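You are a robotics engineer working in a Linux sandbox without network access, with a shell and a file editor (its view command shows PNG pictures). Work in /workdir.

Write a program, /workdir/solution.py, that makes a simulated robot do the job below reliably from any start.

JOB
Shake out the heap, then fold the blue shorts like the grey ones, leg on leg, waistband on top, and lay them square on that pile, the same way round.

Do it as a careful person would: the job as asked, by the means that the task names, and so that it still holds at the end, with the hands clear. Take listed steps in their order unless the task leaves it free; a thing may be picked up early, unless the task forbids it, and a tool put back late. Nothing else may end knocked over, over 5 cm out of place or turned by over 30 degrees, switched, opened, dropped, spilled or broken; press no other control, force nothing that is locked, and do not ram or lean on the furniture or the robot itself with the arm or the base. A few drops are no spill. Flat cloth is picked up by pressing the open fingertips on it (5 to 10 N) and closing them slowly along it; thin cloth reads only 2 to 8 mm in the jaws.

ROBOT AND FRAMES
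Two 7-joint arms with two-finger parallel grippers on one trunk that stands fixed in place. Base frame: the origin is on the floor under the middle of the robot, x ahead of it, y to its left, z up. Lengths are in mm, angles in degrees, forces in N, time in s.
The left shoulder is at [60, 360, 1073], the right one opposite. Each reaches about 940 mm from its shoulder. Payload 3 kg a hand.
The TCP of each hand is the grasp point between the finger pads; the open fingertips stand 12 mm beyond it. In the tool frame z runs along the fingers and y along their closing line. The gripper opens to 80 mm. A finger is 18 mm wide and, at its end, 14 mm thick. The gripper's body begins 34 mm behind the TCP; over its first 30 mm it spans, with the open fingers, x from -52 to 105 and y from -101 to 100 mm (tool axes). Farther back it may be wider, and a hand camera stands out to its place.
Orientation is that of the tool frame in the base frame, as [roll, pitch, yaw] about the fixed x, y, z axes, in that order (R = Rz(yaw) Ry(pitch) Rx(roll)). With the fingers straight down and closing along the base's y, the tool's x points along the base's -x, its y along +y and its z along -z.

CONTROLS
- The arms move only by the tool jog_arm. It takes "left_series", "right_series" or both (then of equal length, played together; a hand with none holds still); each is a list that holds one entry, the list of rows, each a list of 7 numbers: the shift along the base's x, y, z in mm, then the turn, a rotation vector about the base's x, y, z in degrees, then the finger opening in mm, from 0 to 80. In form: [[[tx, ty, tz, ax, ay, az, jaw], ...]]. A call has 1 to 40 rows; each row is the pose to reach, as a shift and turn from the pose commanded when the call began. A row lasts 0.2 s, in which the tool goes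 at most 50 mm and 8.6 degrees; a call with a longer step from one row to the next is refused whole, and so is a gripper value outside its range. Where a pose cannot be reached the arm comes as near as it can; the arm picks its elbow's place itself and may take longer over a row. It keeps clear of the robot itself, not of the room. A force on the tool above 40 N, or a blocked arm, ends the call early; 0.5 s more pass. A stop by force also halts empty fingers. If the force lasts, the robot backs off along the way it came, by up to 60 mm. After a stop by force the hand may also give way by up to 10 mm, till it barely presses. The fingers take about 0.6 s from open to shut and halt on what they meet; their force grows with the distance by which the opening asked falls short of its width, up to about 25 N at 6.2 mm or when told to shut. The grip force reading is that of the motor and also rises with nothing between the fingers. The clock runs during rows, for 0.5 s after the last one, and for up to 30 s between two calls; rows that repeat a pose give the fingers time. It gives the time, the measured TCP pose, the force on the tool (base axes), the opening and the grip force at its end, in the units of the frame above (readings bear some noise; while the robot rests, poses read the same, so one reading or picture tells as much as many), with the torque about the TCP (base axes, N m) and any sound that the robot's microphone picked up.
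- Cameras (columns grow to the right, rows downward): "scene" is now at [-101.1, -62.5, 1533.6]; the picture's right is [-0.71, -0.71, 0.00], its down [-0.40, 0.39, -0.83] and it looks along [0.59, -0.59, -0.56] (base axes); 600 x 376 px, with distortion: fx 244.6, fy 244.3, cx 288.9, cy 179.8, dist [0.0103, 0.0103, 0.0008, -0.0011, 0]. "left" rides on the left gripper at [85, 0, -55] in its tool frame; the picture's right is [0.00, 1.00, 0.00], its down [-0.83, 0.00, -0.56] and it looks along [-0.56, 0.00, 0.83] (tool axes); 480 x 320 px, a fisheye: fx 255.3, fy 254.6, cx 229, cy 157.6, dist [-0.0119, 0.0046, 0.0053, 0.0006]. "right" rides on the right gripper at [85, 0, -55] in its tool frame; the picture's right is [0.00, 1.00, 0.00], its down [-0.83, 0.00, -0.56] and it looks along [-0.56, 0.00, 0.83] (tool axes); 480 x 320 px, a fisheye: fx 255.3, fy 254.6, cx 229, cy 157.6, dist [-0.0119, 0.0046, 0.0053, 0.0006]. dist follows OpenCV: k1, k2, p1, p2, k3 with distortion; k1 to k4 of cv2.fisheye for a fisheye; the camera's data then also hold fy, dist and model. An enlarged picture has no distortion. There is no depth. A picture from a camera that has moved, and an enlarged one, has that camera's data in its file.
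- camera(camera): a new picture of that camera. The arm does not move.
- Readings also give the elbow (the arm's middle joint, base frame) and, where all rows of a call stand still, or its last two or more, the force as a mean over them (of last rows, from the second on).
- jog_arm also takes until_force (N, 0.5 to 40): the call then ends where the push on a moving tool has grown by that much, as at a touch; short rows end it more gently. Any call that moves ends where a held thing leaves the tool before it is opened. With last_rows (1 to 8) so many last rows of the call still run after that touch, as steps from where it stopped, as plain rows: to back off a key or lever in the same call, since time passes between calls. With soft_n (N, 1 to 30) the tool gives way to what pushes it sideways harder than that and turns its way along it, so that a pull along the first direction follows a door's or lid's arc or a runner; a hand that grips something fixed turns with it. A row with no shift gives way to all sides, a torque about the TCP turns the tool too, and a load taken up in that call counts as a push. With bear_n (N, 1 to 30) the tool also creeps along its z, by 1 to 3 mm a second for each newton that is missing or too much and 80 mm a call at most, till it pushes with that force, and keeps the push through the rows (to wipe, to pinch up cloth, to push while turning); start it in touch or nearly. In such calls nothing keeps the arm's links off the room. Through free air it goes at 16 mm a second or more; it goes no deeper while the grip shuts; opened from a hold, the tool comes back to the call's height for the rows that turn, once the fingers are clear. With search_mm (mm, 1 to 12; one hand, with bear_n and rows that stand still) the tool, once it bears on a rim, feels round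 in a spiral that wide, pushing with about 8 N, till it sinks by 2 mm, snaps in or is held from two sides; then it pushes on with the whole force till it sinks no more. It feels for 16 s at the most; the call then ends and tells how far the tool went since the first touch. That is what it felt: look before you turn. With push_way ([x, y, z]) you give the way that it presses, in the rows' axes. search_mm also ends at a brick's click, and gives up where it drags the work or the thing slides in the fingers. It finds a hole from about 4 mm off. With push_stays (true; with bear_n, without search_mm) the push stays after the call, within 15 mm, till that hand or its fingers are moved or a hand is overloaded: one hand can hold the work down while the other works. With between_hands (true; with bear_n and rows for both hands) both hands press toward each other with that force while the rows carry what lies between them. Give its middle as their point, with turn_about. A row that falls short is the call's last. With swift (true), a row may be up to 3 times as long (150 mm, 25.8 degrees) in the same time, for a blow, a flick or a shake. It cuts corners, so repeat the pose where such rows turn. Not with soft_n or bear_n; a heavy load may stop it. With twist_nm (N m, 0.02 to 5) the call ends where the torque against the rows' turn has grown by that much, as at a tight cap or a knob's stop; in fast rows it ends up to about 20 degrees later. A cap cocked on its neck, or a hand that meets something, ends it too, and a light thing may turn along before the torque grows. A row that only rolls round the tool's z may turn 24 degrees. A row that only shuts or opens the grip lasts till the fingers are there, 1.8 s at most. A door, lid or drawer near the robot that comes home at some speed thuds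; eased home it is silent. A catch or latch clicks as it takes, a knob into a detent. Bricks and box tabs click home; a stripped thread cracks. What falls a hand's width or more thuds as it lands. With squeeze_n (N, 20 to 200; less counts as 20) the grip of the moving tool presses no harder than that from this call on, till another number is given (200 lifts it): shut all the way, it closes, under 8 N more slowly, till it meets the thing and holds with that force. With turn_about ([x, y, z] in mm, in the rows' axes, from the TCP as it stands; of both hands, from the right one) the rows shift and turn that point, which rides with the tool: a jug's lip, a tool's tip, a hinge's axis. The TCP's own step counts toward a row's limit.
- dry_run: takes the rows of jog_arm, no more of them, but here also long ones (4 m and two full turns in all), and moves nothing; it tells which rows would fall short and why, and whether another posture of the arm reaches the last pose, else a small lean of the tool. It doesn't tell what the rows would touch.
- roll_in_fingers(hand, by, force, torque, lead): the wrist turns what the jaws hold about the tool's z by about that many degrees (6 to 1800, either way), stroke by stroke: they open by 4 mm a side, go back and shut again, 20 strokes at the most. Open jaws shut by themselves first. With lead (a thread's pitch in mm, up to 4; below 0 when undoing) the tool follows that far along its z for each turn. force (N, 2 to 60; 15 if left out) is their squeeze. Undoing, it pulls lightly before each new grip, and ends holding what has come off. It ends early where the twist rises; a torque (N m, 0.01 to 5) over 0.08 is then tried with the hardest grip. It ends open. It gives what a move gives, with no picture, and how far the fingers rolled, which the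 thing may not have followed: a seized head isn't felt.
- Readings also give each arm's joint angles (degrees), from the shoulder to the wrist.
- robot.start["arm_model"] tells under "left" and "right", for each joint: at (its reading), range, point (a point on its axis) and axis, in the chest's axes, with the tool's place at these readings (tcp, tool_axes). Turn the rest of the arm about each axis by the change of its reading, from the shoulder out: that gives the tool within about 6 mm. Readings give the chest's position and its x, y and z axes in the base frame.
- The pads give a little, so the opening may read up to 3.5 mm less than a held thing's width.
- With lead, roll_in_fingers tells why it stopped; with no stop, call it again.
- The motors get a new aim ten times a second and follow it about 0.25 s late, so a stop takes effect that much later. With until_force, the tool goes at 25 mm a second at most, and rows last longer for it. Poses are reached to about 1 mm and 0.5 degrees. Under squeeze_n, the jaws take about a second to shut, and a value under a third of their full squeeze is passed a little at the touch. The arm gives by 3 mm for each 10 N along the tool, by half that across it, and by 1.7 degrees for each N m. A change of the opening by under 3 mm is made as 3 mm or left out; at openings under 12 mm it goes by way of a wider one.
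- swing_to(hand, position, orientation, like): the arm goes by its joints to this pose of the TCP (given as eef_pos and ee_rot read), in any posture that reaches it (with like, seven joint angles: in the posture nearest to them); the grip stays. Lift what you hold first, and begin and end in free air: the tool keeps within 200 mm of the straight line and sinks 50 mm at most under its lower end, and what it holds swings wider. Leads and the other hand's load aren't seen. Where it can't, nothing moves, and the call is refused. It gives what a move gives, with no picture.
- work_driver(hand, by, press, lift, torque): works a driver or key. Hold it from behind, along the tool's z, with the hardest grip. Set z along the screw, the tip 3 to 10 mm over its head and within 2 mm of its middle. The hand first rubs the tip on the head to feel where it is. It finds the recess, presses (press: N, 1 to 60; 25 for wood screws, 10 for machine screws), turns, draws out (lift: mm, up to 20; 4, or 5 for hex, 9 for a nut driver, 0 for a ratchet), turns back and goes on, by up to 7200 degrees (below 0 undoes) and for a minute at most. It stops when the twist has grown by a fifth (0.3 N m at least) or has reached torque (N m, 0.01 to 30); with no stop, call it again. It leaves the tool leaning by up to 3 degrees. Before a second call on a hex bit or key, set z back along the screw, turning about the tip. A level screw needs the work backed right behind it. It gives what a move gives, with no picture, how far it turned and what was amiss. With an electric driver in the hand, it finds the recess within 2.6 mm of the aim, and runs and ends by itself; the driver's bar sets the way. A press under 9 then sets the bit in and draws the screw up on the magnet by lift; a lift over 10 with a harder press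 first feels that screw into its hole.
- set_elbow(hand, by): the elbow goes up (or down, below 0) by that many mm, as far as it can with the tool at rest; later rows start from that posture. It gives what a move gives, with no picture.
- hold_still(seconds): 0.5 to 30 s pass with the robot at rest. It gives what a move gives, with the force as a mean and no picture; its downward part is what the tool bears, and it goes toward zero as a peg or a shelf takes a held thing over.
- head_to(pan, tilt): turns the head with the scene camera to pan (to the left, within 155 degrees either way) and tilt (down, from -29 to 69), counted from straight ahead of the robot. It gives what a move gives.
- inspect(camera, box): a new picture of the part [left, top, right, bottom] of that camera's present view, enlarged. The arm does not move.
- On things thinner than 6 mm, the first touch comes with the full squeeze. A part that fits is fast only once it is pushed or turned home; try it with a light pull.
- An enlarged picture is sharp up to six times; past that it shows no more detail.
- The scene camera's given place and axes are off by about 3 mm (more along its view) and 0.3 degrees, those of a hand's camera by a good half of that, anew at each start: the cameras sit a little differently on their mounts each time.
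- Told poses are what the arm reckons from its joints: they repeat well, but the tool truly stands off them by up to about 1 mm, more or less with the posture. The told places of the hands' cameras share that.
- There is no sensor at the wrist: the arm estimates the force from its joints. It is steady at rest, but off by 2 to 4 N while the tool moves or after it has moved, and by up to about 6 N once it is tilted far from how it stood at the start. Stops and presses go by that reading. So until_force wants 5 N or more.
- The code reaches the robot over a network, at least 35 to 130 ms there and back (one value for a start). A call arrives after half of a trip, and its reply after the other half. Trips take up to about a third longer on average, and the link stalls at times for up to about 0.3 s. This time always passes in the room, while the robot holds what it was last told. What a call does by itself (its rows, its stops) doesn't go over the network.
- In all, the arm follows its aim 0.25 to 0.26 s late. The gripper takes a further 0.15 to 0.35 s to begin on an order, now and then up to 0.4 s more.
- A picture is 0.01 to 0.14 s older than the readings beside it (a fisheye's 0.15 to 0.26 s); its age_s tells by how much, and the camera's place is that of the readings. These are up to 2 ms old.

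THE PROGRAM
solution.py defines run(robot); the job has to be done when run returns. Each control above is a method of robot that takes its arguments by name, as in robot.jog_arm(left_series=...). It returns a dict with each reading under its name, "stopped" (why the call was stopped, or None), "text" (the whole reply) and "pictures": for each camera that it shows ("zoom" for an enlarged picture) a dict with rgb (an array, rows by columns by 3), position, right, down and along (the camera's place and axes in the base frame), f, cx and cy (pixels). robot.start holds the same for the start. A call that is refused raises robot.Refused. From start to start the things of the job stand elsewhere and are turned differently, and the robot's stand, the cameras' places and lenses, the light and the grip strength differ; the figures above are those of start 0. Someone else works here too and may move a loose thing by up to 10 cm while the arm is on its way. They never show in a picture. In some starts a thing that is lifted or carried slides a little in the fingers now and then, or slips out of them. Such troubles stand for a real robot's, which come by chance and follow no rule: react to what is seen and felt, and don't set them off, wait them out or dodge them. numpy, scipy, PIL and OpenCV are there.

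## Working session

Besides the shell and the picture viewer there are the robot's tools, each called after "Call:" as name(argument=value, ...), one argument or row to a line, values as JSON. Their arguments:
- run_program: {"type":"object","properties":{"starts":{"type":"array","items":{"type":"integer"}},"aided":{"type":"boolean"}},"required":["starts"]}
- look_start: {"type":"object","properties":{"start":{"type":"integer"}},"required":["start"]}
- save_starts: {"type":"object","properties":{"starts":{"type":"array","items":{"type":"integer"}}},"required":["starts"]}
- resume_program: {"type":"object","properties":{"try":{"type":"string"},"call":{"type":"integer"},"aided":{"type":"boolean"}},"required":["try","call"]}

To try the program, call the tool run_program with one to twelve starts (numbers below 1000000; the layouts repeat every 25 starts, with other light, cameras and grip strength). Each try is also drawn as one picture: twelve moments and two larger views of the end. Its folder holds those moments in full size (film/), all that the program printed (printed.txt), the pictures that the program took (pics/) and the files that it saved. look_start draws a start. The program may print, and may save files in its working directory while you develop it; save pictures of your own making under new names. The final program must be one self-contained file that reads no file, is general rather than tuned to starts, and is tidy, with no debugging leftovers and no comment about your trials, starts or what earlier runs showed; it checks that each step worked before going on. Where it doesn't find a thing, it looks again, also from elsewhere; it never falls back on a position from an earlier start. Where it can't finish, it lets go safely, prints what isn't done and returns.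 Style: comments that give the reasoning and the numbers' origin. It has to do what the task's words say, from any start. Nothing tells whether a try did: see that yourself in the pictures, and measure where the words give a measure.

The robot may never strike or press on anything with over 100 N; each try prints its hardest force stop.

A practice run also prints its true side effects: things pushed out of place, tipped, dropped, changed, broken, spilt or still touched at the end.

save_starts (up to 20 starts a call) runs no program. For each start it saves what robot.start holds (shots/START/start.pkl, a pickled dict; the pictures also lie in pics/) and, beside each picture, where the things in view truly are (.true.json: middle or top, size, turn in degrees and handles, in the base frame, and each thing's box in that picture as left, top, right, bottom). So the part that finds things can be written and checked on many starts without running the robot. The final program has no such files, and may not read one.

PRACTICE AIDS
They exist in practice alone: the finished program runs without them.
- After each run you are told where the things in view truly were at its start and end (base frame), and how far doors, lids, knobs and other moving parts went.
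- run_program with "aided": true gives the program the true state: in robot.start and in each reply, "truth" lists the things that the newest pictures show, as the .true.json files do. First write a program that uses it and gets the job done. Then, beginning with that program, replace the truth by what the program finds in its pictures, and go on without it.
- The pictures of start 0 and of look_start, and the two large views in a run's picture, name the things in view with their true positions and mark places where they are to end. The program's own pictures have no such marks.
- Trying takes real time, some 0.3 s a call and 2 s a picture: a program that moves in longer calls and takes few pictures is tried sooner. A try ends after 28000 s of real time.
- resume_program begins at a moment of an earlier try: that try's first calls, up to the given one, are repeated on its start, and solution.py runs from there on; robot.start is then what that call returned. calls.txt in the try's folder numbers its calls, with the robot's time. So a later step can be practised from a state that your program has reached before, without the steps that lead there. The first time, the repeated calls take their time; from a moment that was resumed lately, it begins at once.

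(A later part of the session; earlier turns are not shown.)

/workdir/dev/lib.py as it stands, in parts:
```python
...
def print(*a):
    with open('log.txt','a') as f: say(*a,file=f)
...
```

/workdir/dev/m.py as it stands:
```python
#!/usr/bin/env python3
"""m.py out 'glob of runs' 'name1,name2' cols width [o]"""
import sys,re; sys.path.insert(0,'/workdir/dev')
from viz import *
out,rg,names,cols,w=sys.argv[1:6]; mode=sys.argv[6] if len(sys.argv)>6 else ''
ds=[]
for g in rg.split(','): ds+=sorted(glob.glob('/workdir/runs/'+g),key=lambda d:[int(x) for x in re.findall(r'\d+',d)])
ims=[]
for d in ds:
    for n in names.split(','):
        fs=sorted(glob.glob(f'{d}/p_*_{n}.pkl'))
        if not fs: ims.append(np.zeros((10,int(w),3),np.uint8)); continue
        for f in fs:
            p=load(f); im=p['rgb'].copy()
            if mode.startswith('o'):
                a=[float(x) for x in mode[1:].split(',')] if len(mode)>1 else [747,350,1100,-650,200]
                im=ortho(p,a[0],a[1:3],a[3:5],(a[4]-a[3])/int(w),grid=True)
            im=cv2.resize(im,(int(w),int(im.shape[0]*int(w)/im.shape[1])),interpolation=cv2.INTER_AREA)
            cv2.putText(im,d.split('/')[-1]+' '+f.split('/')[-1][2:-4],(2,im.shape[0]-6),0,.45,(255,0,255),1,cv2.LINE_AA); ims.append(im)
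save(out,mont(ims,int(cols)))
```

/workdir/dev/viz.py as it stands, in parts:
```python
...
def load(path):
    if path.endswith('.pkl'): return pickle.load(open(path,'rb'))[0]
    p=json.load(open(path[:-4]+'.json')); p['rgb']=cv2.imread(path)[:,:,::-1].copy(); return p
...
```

```bash
cd /workdir; for i in 2 5 10; do echo == $i; cut -c1-175 runs/016_start$i/log.txt | sed -n '/hang1/,$p'; done
```

```text
== 2
  T hang1 [[621, 95, 1010], [572, -56, 830], [663, 4, 1144], [574, 85, 1451]] neck [641.0, 46.0, 1310.0] open 0.11 top 1458.0
  hang 636.0
  T tip1 [[592, -221, 774], [590, -91, 747], [649, -381, 747], [572, -496, 976]] neck [615.0, -503.0, 852.0] open 0.29 top 996.0
  tip [ 605.12666673 -115.56719621] [-0.0184      0.99983071]
 PINCH left z760.5>760.2 3.6s F0.3>6.1 w3.4 g38.9 
lifted t 59.4 l:[479, 22, 1216] F[0.6, -2.3, -2.3] w3.1 g39.1 r:[480, -441, 1220] F[-1.1, 1.6, -0.4] w4.4 g38.5 
taut t 62.6 l:[480, 74, 1216] F[0.6, -4.6, -1.3] w3.1 g38.7 r:[481, -495, 1220] F[-1.0, 3.7, -1.8] w4.4 g39.3 stopped in row 13 (left hand): the force on the tool changed by a
  span 463.07288022037375 569.0
shaken t 65.5 l:[480, 70, 1216] F[0.0, -3.4, -1.1] w3.1 g38.8 r:[480, -490, 1220] F[-1.5, 3.3, -1.4] w4.4 g38.6 
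  T diag [[390, -391, 812], [477, 91, 1209], [538, -223, 1127], [480, -456, 1212]] neck [533.0, -391.0, 1165.0] open 0.26 top 1231.0
  depth 528.0
laid t 70.8 l:[820, 80, 801] F[-1.7, -2.8, -1.2] w3.1 g38.7 r:[821, -480, 800] F[0.6, 1.7, 0.9] w4.4 g38.8 
  T tip2 [[485, -362, 746], [818, 101, 792], [874, -210, 747], [820, -446, 791]] neck [862.0, -378.0, 749.0] open 0.57 top 815.0
  tip [ 493.52265473 -366.30041045] [-0.99564303 -0.09324674]
 PINCH right z760.7>760.9 3.8s F3.0>3.7 w6.0 g27.9 
lifted t 87.2 l:[521, 35, 1251] F[0.3, -1.2, -1.5] w3.1 g39.4 r:[520, -434, 1248] F[0.1, 0.6, -3.3] w6.0 g27.6 
taut t 92.1 l:[520, 132, 1249] F[0.3, -5.2, -1.3] w3.1 g39.2 r:[520, -531, 1248] F[-0.2, 4.6, -2.8] w6.0 g28.4 stopped in row 22 (right hand): the force on the tool changed by
  span 470 662.5999999999999
shaken t 95.2 l:[520, 87, 1250] F[0.6, -1.1, -3.0] w3.1 g38.8 r:[520, -487, 1248] F[-0.8, 1.0, -2.9] w6.0 g28.1 
  T hem [[510, -496, 1232], [504, 102, 1243], [505, -42, 827], [516, -391, 833]] neck [500.0, -226.0, 828.0] open 0.15 top 1264.0
laid t 101.6 l:[450, 80, 805] F[0.1, -2.1, -1.0] w3.1 g39.0 r:[449, -495, 805] F[-1.9, -1.0, -0.1] w6.0 g27.7 
  T waist [[401, -477, 749], [417, 83, 746], [811, -46, 754], [809, -412, 762]] neck [816.0, -236.0, 748.0] open 0.76 top 791.0
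  !! stopped stopped in row 15 (left hand): the force on the tool passed its limit at 40 N (the readings are from after the
 PINCH left z785.2>784.2 2.8s F-0.1>4.7 w0.0 g7.9 
 PINCH right z763.7>760.6 3.0s F-0.5>6.3 w2.9 g39.3 
lifted t 123.8 l:[480, -45, 1269] F[0.5, -1.1, -0.5] w0.0 g7.3 r:[480, -334, 1266] F[0.1, 0.4, -3.2] w2.9 g39.9 
taut t 126.1 l:[481, 0, 1269] F[-0.9, -2.4, -2.9] w0.0 g8.1 r:[479, -381, 1267] F[-0.5, -0.8, -2.3] w2.9 g38.7 
  span 290 380.59999999999997
shaken t 129.2 l:[480, -3, 1269] F[0.6, -0.2, -1.5] w0.0 g7.9 r:[479, -377, 1267] F[0.3, -1.4, -2.5] w2.9 g39.6 
  T wh [[409, -460, 808], [554, -175, 748], [425, -470, 950], [481, -397, 1270]] neck [469.0, -417.0, 1128.0] open 0.18 top 1277.0
dragged t 136.8 l:[714, -3, 767] F[-1.9, -1.7, -0.6] w0.0 g7.5 r:[715, -377, 768] F[-2.4, 1.0, 0.3] w2.9 g38.6 
  T part [[372, -511, 2], [428, -300, 1], [304, -611, 5], [29, -561, 4]] neck [158.0, -570.0, 18.0] open 0.36 top 70.0
== 5
  T hang1 [[629, 88, 1004], [537, -62, 833], [676, 4, 1150], [571, 85, 1454]] neck [641.0, 44.0, 1319.0] open 0.12 top 1462.0
  hang 651.0
  T tip1 [[607, -216, 777], [552, -91, 760], [655, -391, 746], [571, -496, 978]] neck [620.0, -508.0, 861.0] open 0.32 top 997.0
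  tip [ 566.4348877  -121.92926214] [-0.07517329  0.99717049]
 PINCH left z760.5>760.2 6.2s F1.2>5.0 w4.0 g8.4 
lifted t 65.5 l:[481, 18, 1217] F[0.5, -1.3, -0.8] w4.0 g7.2 r:[480, -438, 1220] F[-1.0, 2.0, -0.6] w4.4 g31.3 
taut t 68.9 l:[480, 79, 1217] F[0.9, -4.0, -1.4] w4.0 g7.5 r:[480, -498, 1220] F[-1.8, 4.6, -0.5] w4.4 g30.8 stopped in row 14 (left hand): the force on the tool changed by as
  span 454.94647003714306 577.2
shaken t 71.9 l:[480, 74, 1217] F[1.1, -4.7, -1.4] w4.0 g7.1 r:[480, -493, 1220] F[-1.5, 3.8, -0.8] w4.4 g30.2 
  T diag [[363, -389, 822], [481, 98, 1220], [530, -226, 1137], [484, -458, 1213]] neck [529.0, -398.0, 1178.0] open 0.26 top 1235.0
  depth 531.0
laid t 77.2 l:[820, 80, 801] F[-1.5, -2.2, 0.0] w4.0 g7.2 r:[820, -487, 800] F[-0.5, 2.8, 0.3] w4.4 g30.9 
  T tip2 [[469, -373, 746], [821, 104, 802], [870, -217, 748], [825, -453, 795]] neck [863.0, -393.0, 754.0] open 0.54 top 817.0
  tip [ 491.26514076 -380.34791822] [-0.9892723  -0.14608327]
 PINCH right z769.3>760.8 6.2s F2.8>8.1 w0.0 g4.7 
lifted t 95.6 l:[520, 36, 1250] F[-0.1, 0.7, -2.4] w4.0 g7.8 r:[520, -435, 1248] F[-2.1, -0.1, -0.9] w0.0 g4.5 
taut t 101.0 l:[520, 155, 1250] F[-0.2, 0.8, -2.3] w4.0 g7.3 r:[520, -556, 1248] F[-0.5, 1.3, 1.1] w0.0 g4.9 
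  span 470 710.7
shaken t 104.8 l:[519, 111, 1250] F[0.7, 2.0, 0.4] w4.0 g7.1 r:[519, -510, 1248] F[-1.4, 0.8, 1.4] w0.0 g5.0 
  T hem [[439, -147, 746], [508, 132, 1253], [496, 183, 821], [677, 17, 804]] neck [625.0, 139.0, 742.0] open 0.27 top 1268.0
laid t 111.7 l:[451, 79, 804] F[0.2, 0.5, 0.8] w3.7 g7.5 r:[450, -541, 805] F[-1.6, 0.4, 2.2] w0.0 g4.4 
  T waist [[714, 476, 14], [726, 256, 1], [819, 78, 8], [811, 219, 1]] neck [739.0, 179.0, 16.0] open 0.31 top 86.0
  !! short right [804.  95. 777.] [804.8  99.8 794. ] 3 [35.1, 78.8, -15.5, 45.2, 98.9, 40.8, -143.2] t: 123.7 left_eef_pos: [797.4, 200.7, 776.9] left_ee_rot: [-179.7, 0.0, 9
 PINCH left z733.2>733.3 2.9s F-0.2>0.4 w0.0 g22.0 
 PINCH right z794.3>792.7 2.0s F0.8>5.5 w0.0 g23.3 
lifted t 139.5 l:[481, -135, 1271] F[-0.4, -0.4, -0.5] w0.0 g21.8 r:[480, -244, 1268] F[-1.6, 0.7, 0.2] w0.0 g23.4 
taut t 142.1 l:[480, -91, 1271] F[-1.4, -1.7, 0.4] w0.0 g22.0 r:[480, -289, 1268] F[-1.3, 2.8, -0.2] w0.0 g22.6 
  span 107.21817265253716 198.2
shaken t 145.5 l:[479, -94, 1271] F[1.7, 0.3, 0.1] w0.0 g22.2 r:[480, -286, 1268] F[-0.3, -0.6, 0.3] w0.0 g23.1 
  T wh [[714, 476, 14], [726, 256, 1], [819, 78, 8], [811, 219, 1]] neck [739.0, 179.0, 16.0] open 0.31 top 86.0
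dragged t 154.5 l:[716, -94, 767] F[0.3, -0.1, -0.6] w0.0 g22.4 r:[714, -286, 767] F[-0.4, -1.0, -0.3] w0.0 g23.1 
  T part [[714, 476, 14], [726, 256, 1], [819, 78, 8], [811, 219, 1]] neck [739.0, 179.0, 16.0] open 0.31 top 86.0
== 10
  T hang1 [[599, 44, 1026], [501, 2, 825], [599, 119, 1132], [577, 78, 1461]] neck [573.0, 82.0, 1293.0] open 0.12 top 1471.0
  hang 723.0
  T tip1 [[591, -323, 754], [484, -94, 747], [622, -450, 746], [580, -501, 983]] neck [599.0, -538.0, 828.0] open 0.26 top 1003.0
  tip [ 492.8521932  -119.53074973] [-0.09510468  0.99546728]
 PINCH left z761.8>766.7 3.5s F2.9>6.2 w7.3 g28.5 
lifted t 57.0 l:[480, 22, 1216] F[-0.6, 1.2, -0.7] w5.9 g31.1 r:[480, -440, 1220] F[-1.5, 1.6, -2.0] w4.5 g35.1 
taut t 59.6 l:[479, 58, 1216] F[-0.4, -1.5, -1.1] w5.9 g32.0 r:[480, -479, 1219] F[-0.7, 4.3, -1.0] w4.5 g35.2 stopped in row 10 (left hand): the force on the tool changed by 
  span 460.43898647964966 537.4
shaken t 62.5 l:[479, 54, 1216] F[-0.6, -1.7, 0.5] w5.9 g31.7 r:[480, -474, 1219] F[-0.3, 3.0, -1.8] w4.5 g34.9 
  T diag [[396, -327, 852], [479, 79, 1197], [414, -300, 967], [496, -447, 1219]] neck [455.0, -424.0, 1076.0] open 0.15 top 1239.0
  depth 504.0
laid t 67.8 l:[820, 80, 801] F[0.6, -1.1, 0.0] w5.9 g31.2 r:[821, -448, 801] F[0.3, 2.4, 0.7] w4.5 g34.5 
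  T tip2 [[513, -287, 747], [822, 103, 780], [603, -268, 768], [837, -421, 800]] neck [729.0, -397.0, 750.0] open 0.43 top 822.0
  tip [ 521.58551489 -295.90452712] [-0.9984206   0.05618108]
 PINCH right z759.9>759.6 3.5s F2.3>5.8 w4.2 g35.1 
lifted t 83.7 l:[520, 35, 1249] F[-0.1, 0.8, 0.7] w5.9 g31.0 r:[520, -435, 1247] F[-0.4, 1.0, -1.1] w4.2 g34.8 
taut t 87.7 l:[520, 108, 1250] F[-1.1, -2.1, -0.6] w5.9 g31.2 r:[520, -509, 1247] F[-0.3, 4.7, -0.6] w4.2 g35.6 stopped in row 17 (left hand): the force on the tool changed by
  span 470 616.9
shaken t 90.8 l:[520, 65, 1250] F[0.1, 2.0, -0.1] w5.9 g31.0 r:[520, -466, 1247] F[0.1, 0.3, -0.1] w4.2 g34.9 
  T hem [[511, -471, 1247], [504, 85, 1231], [607, -89, 903], [520, -322, 815]] neck [495.0, -148.0, 840.0] open 0.12 top 1267.0
laid t 96.8 l:[450, 81, 805] F[-1.5, 1.3, -1.1] w5.9 g30.4 r:[450, -450, 806] F[-0.1, 0.4, 0.5] w4.2 g34.9 
  T waist [[408, -458, 746], [433, 100, 749], [758, -126, 776], [824, -310, 762]] neck [807.0, -133.0, 748.0] open 0.58 top 800.0
 PINCH left z775.0>774.1 2.7s F2.2>6.1 w0.0 g25.1 
 PINCH right z760.7>760.6 2.9s F2.5>5.9 w3.8 g29.2 
lifted t 118.2 l:[480, -115, 1269] F[-0.5, 3.7, 1.0] w0.0 g25.5 r:[480, -266, 1267] F[-1.6, 0.9, -3.7] w3.8 g29.5 
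taut t 120.5 l:[480, -70, 1269] F[-0.9, 1.4, 2.2] w0.0 g25.3 r:[479, -311, 1268] F[-1.8, 0.8, -2.3] w3.8 g29.5 
  span 149.3825586442883 240.3
shaken t 123.7 l:[480, -74, 1269] F[-1.8, 0.8, 0.9] w0.0 g25.8 r:[480, -308, 1267] F[-0.4, 0.0, -2.1] w3.8 g29.7 
  T wh [[373, -359, 819], [476, -131, 750], [408, -388, 946], [490, -324, 1274]] neck [462.0, -341.0, 1125.0] open 0.14 top 1282.0
dragged t 131.4 l:[715, -73, 766] F[-0.8, 2.4, 0.0] w0.0 g25.4 r:[716, -307, 768] F[-3.9, -0.4, 1.5] w3.8 g30.1 
  T part [[369, -369, 1], [404, -216, 2], [333, -498, 1], [61, -550, 17]] neck [219.0, -525.0, 9.0] open 0.31 top 65.0
```

```bash
cd /workdir; python3 dev/m.py v1.png '016_start[01469]' land,pack,mid,held,heldL 5 380; for i in 0 1 3 4 6 7 8 9 11; do python3 - <<E
import pickle,glob
for f in sorted(glob.glob('runs/016_start$i/p_*.pkl'))[-8:]:
    p,tr,last=pickle.load(open(f,'rb'))
    g=[(t['centre'],t['yaw']) for t in tr or [] if 'grey' in t['name']]
    if g and ('mid' in f or 'final' in f or 'held' in f): print(f,g)
E
done
```

```text
runs/016_start0/p_19_mid.pkl [([623.0, -720.0, 769.0], -83.0), ([619.0, -727.0, 753.0], -86.0)]
runs/016_start1/p_19_mid.pkl [([621.0, -724.0, 769.0], -96.0), ([615.0, -730.0, 753.0], -99.0)]
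runs/016_start1/p_21_held.pkl [([614.0, -730.0, 753.0], -99.0), ([621.0, -725.0, 769.0], -96.0)]
runs/016_start1/p_22_heldL.pkl [([614.0, -730.0, 753.0], -99.0), ([621.0, -725.0, 769.0], -96.0)]
runs/016_start1/p_23_finalR.pkl [([621.0, -725.0, 769.0], -96.0), ([614.0, -730.0, 753.0], -99.0)]
runs/016_start3/p_19_mid.pkl [([632.0, -714.0, 769.0], -91.0), ([626.0, -720.0, 753.0], -93.0)]
runs/016_start3/p_21_held.pkl [([626.0, -720.0, 753.0], -93.0), ([632.0, -715.0, 769.0], -91.0)]
runs/016_start3/p_22_heldL.pkl [([626.0, -720.0, 753.0], -93.0), ([632.0, -715.0, 769.0], -91.0)]
runs/016_start3/p_23_finalR.pkl [([632.0, -715.0, 769.0], -91.0), ([626.0, -720.0, 753.0], -93.0)]
runs/016_start4/p_19_mid.pkl [([655.0, -696.0, 769.0], -91.0), ([649.0, -702.0, 753.0], -94.0)]
runs/016_start4/p_21_held.pkl [([649.0, -702.0, 753.0], -94.0), ([655.0, -696.0, 769.0], -91.0)]
runs/016_start4/p_22_heldL.pkl [([649.0, -702.0, 753.0], -94.0), ([655.0, -696.0, 769.0], -91.0)]
runs/016_start4/p_23_finalR.pkl [([655.0, -696.0, 769.0], -91.0), ([649.0, -702.0, 753.0], -94.0)]
runs/016_start6/p_19_mid.pkl [([608.0, -795.0, 769.0], -75.0), ([604.0, -802.0, 753.0], -78.0)]
runs/016_start6/p_21_held.pkl [([654.0, -880.0, 768.0], -56.0), ([632.0, -862.0, 753.0], -65.0)]
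runs/016_start6/p_22_heldL.pkl [([654.0, -880.0, 768.0], -56.0), ([632.0, -862.0, 753.0], -65.0)]
runs/016_start6/p_23_finalR.pkl [([654.0, -880.0, 768.0], -56.0), ([632.0, -862.0, 753.0], -65.0)]
runs/016_start7/p_19_mid.pkl [([691.0, -703.0, 769.0], -76.0), ([687.0, -710.0, 753.0], -79.0)]
runs/016_start8/p_19_mid.pkl [([612.0, -718.0, 769.0], -77.0), ([608.0, -725.0, 753.0], -80.0)]
runs/016_start8/p_21_held.pkl [([608.0, -725.0, 753.0], -80.0), ([612.0, -718.0, 769.0], -77.0)]
runs/016_start8/p_22_heldL.pkl [([608.0, -725.0, 753.0], -80.0), ([612.0, -718.0, 769.0], -77.0)]
runs/016_start8/p_23_finalR.pkl [([612.0, -718.0, 769.0], -77.0), ([608.0, -725.0, 753.0], -80.0)]
runs/016_start9/p_19_mid.pkl [([610.0, -813.0, 769.0], -76.0), ([606.0, -820.0, 753.0], -79.0)]
runs/016_start9/p_21_held.pkl [([634.0, -881.0, 753.0], -67.0), ([637.0, -873.0, 769.0], -64.0)]
runs/016_start9/p_22_heldL.pkl [([634.0, -881.0, 753.0], -67.0), ([637.0, -873.0, 769.0], -64.0)]
runs/016_start9/p_23_finalR.pkl [([637.0, -873.0, 769.0], -64.0), ([634.0, -881.0, 753.0], -67.0)]
runs/016_start11/p_19_mid.pkl [([607.0, -729.0, 769.0], -99.0), ([600.0, -734.0, 753.0], -102.0)]
runs/016_start11/p_21_held.pkl [([600.0, -734.0, 753.0], -102.0), ([606.0, -730.0, 769.0], -99.0)]
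runs/016_start11/p_22_heldL.pkl [([600.0, -734.0, 753.0], -102.0), ([606.0, -730.0, 769.0], -99.0)]
runs/016_start11/p_23_finalR.pkl [([606.0, -730.0, 769.0], -99.0), ([600.0, -734.0, 753.0], -102.0)]
```

View /workdir/v1.png

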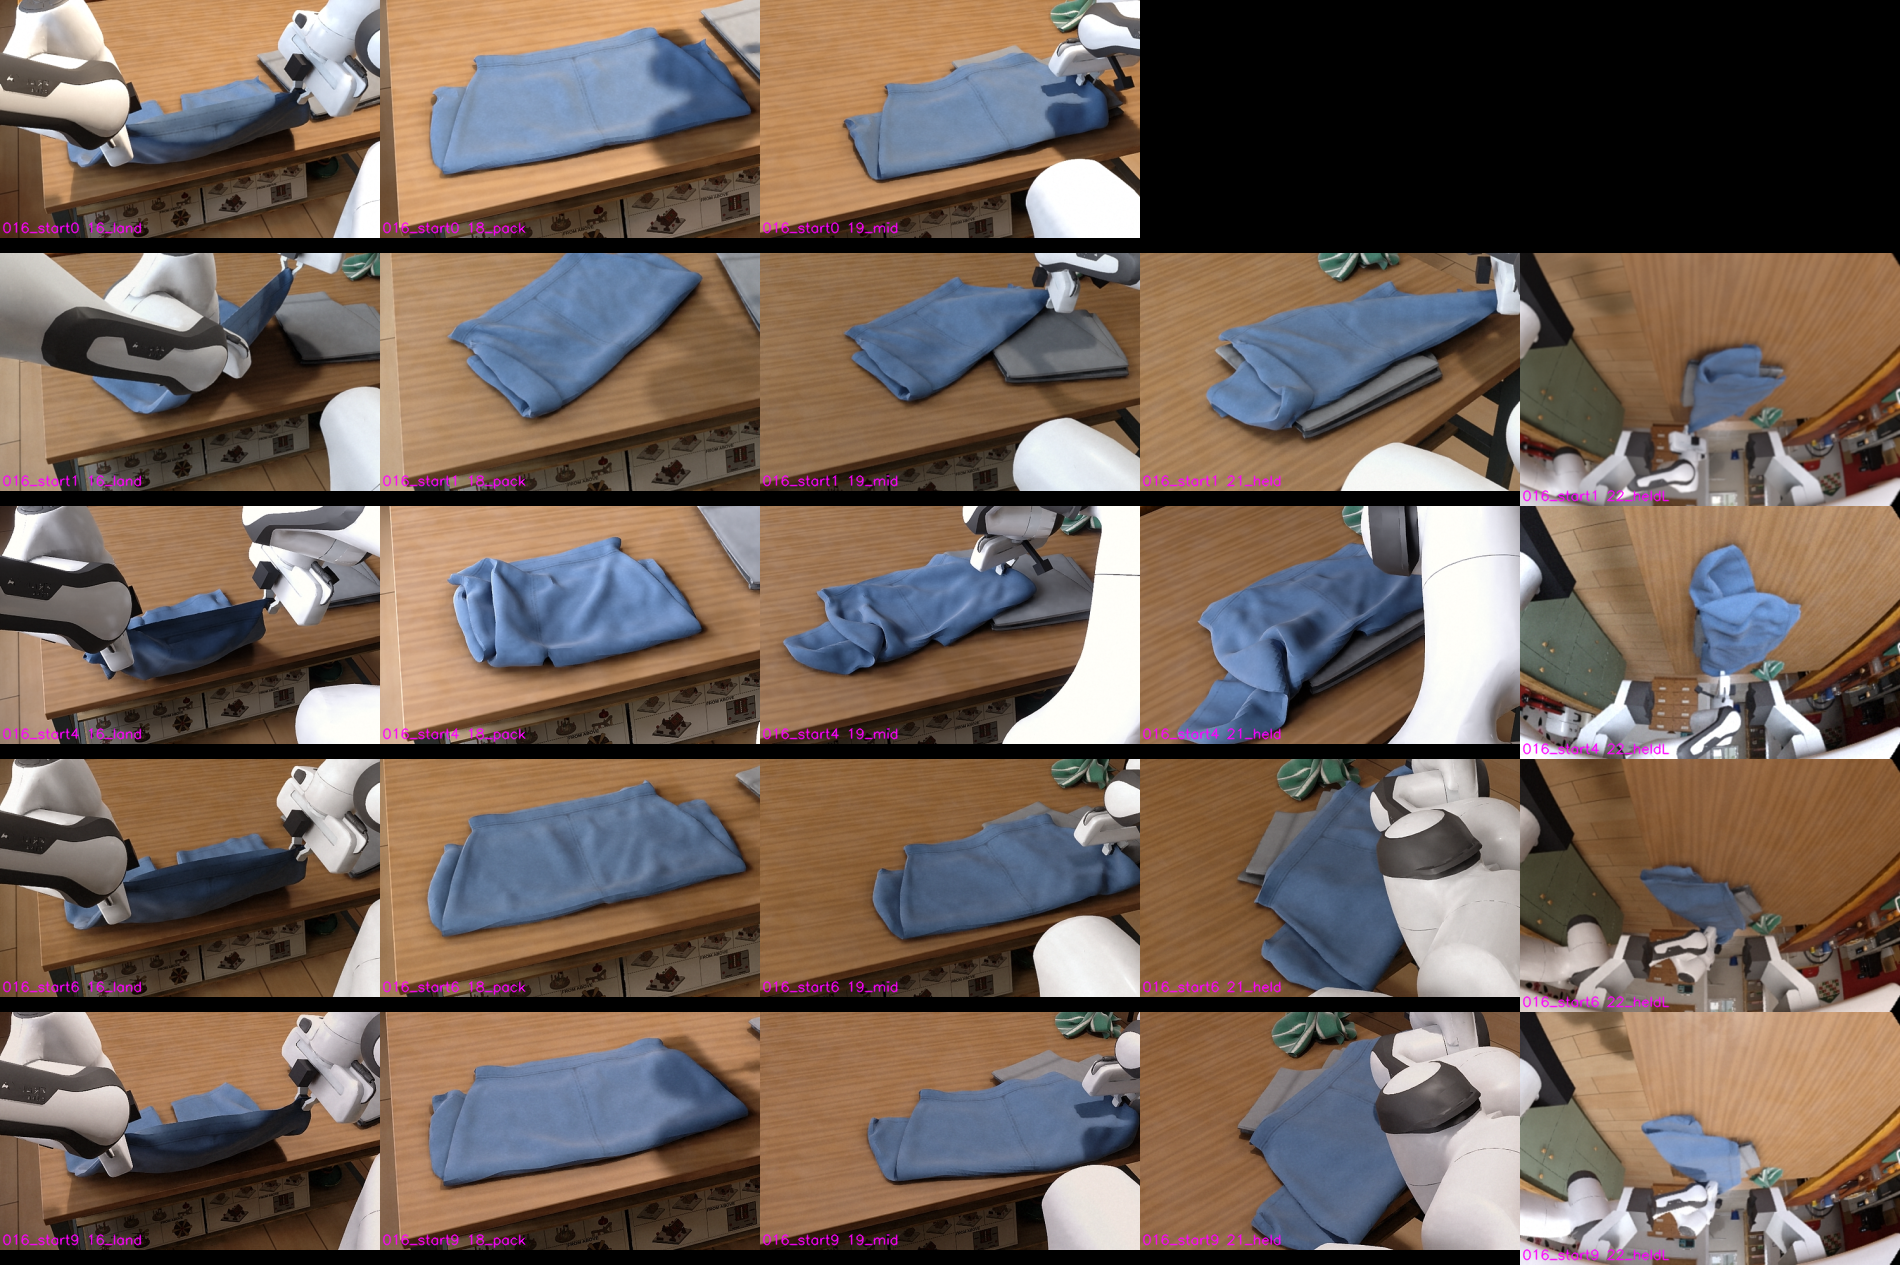

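```bash
cd /workdir; grep -n "both(b" dev/e6.py | head; python3 dev/m.py v1.png '009_start*' hem,waist 8 230; python3 dev/m.py v2.png '016_start*' diag,tip2,hem,waist 8 230
```

```text
25:    both(b,[(410,TZ+D+10),(440,TZ+D-40),(820,TZ+55)],dy=80-b.pos(L)[1],speed=35); b.st('laid')
33:    both(b,[(410,TZ+D+10),(440,TZ+D-40),(840,TZ+45)],dy=80-b.pos(L)[1],speed=35); b.st('laid')
52:    if v==0: both(b,[(360,1270),(360,TZ+D-50),(830,TZ+30)],speed=30)
53:    if v==1: both(b,[(790,1270),(790,TZ+D-25),(350,TZ+30)],speed=30)
56:        both(b,[(450,1260)],like=far); b.last=robot.hold_still(seconds=1.0)
```

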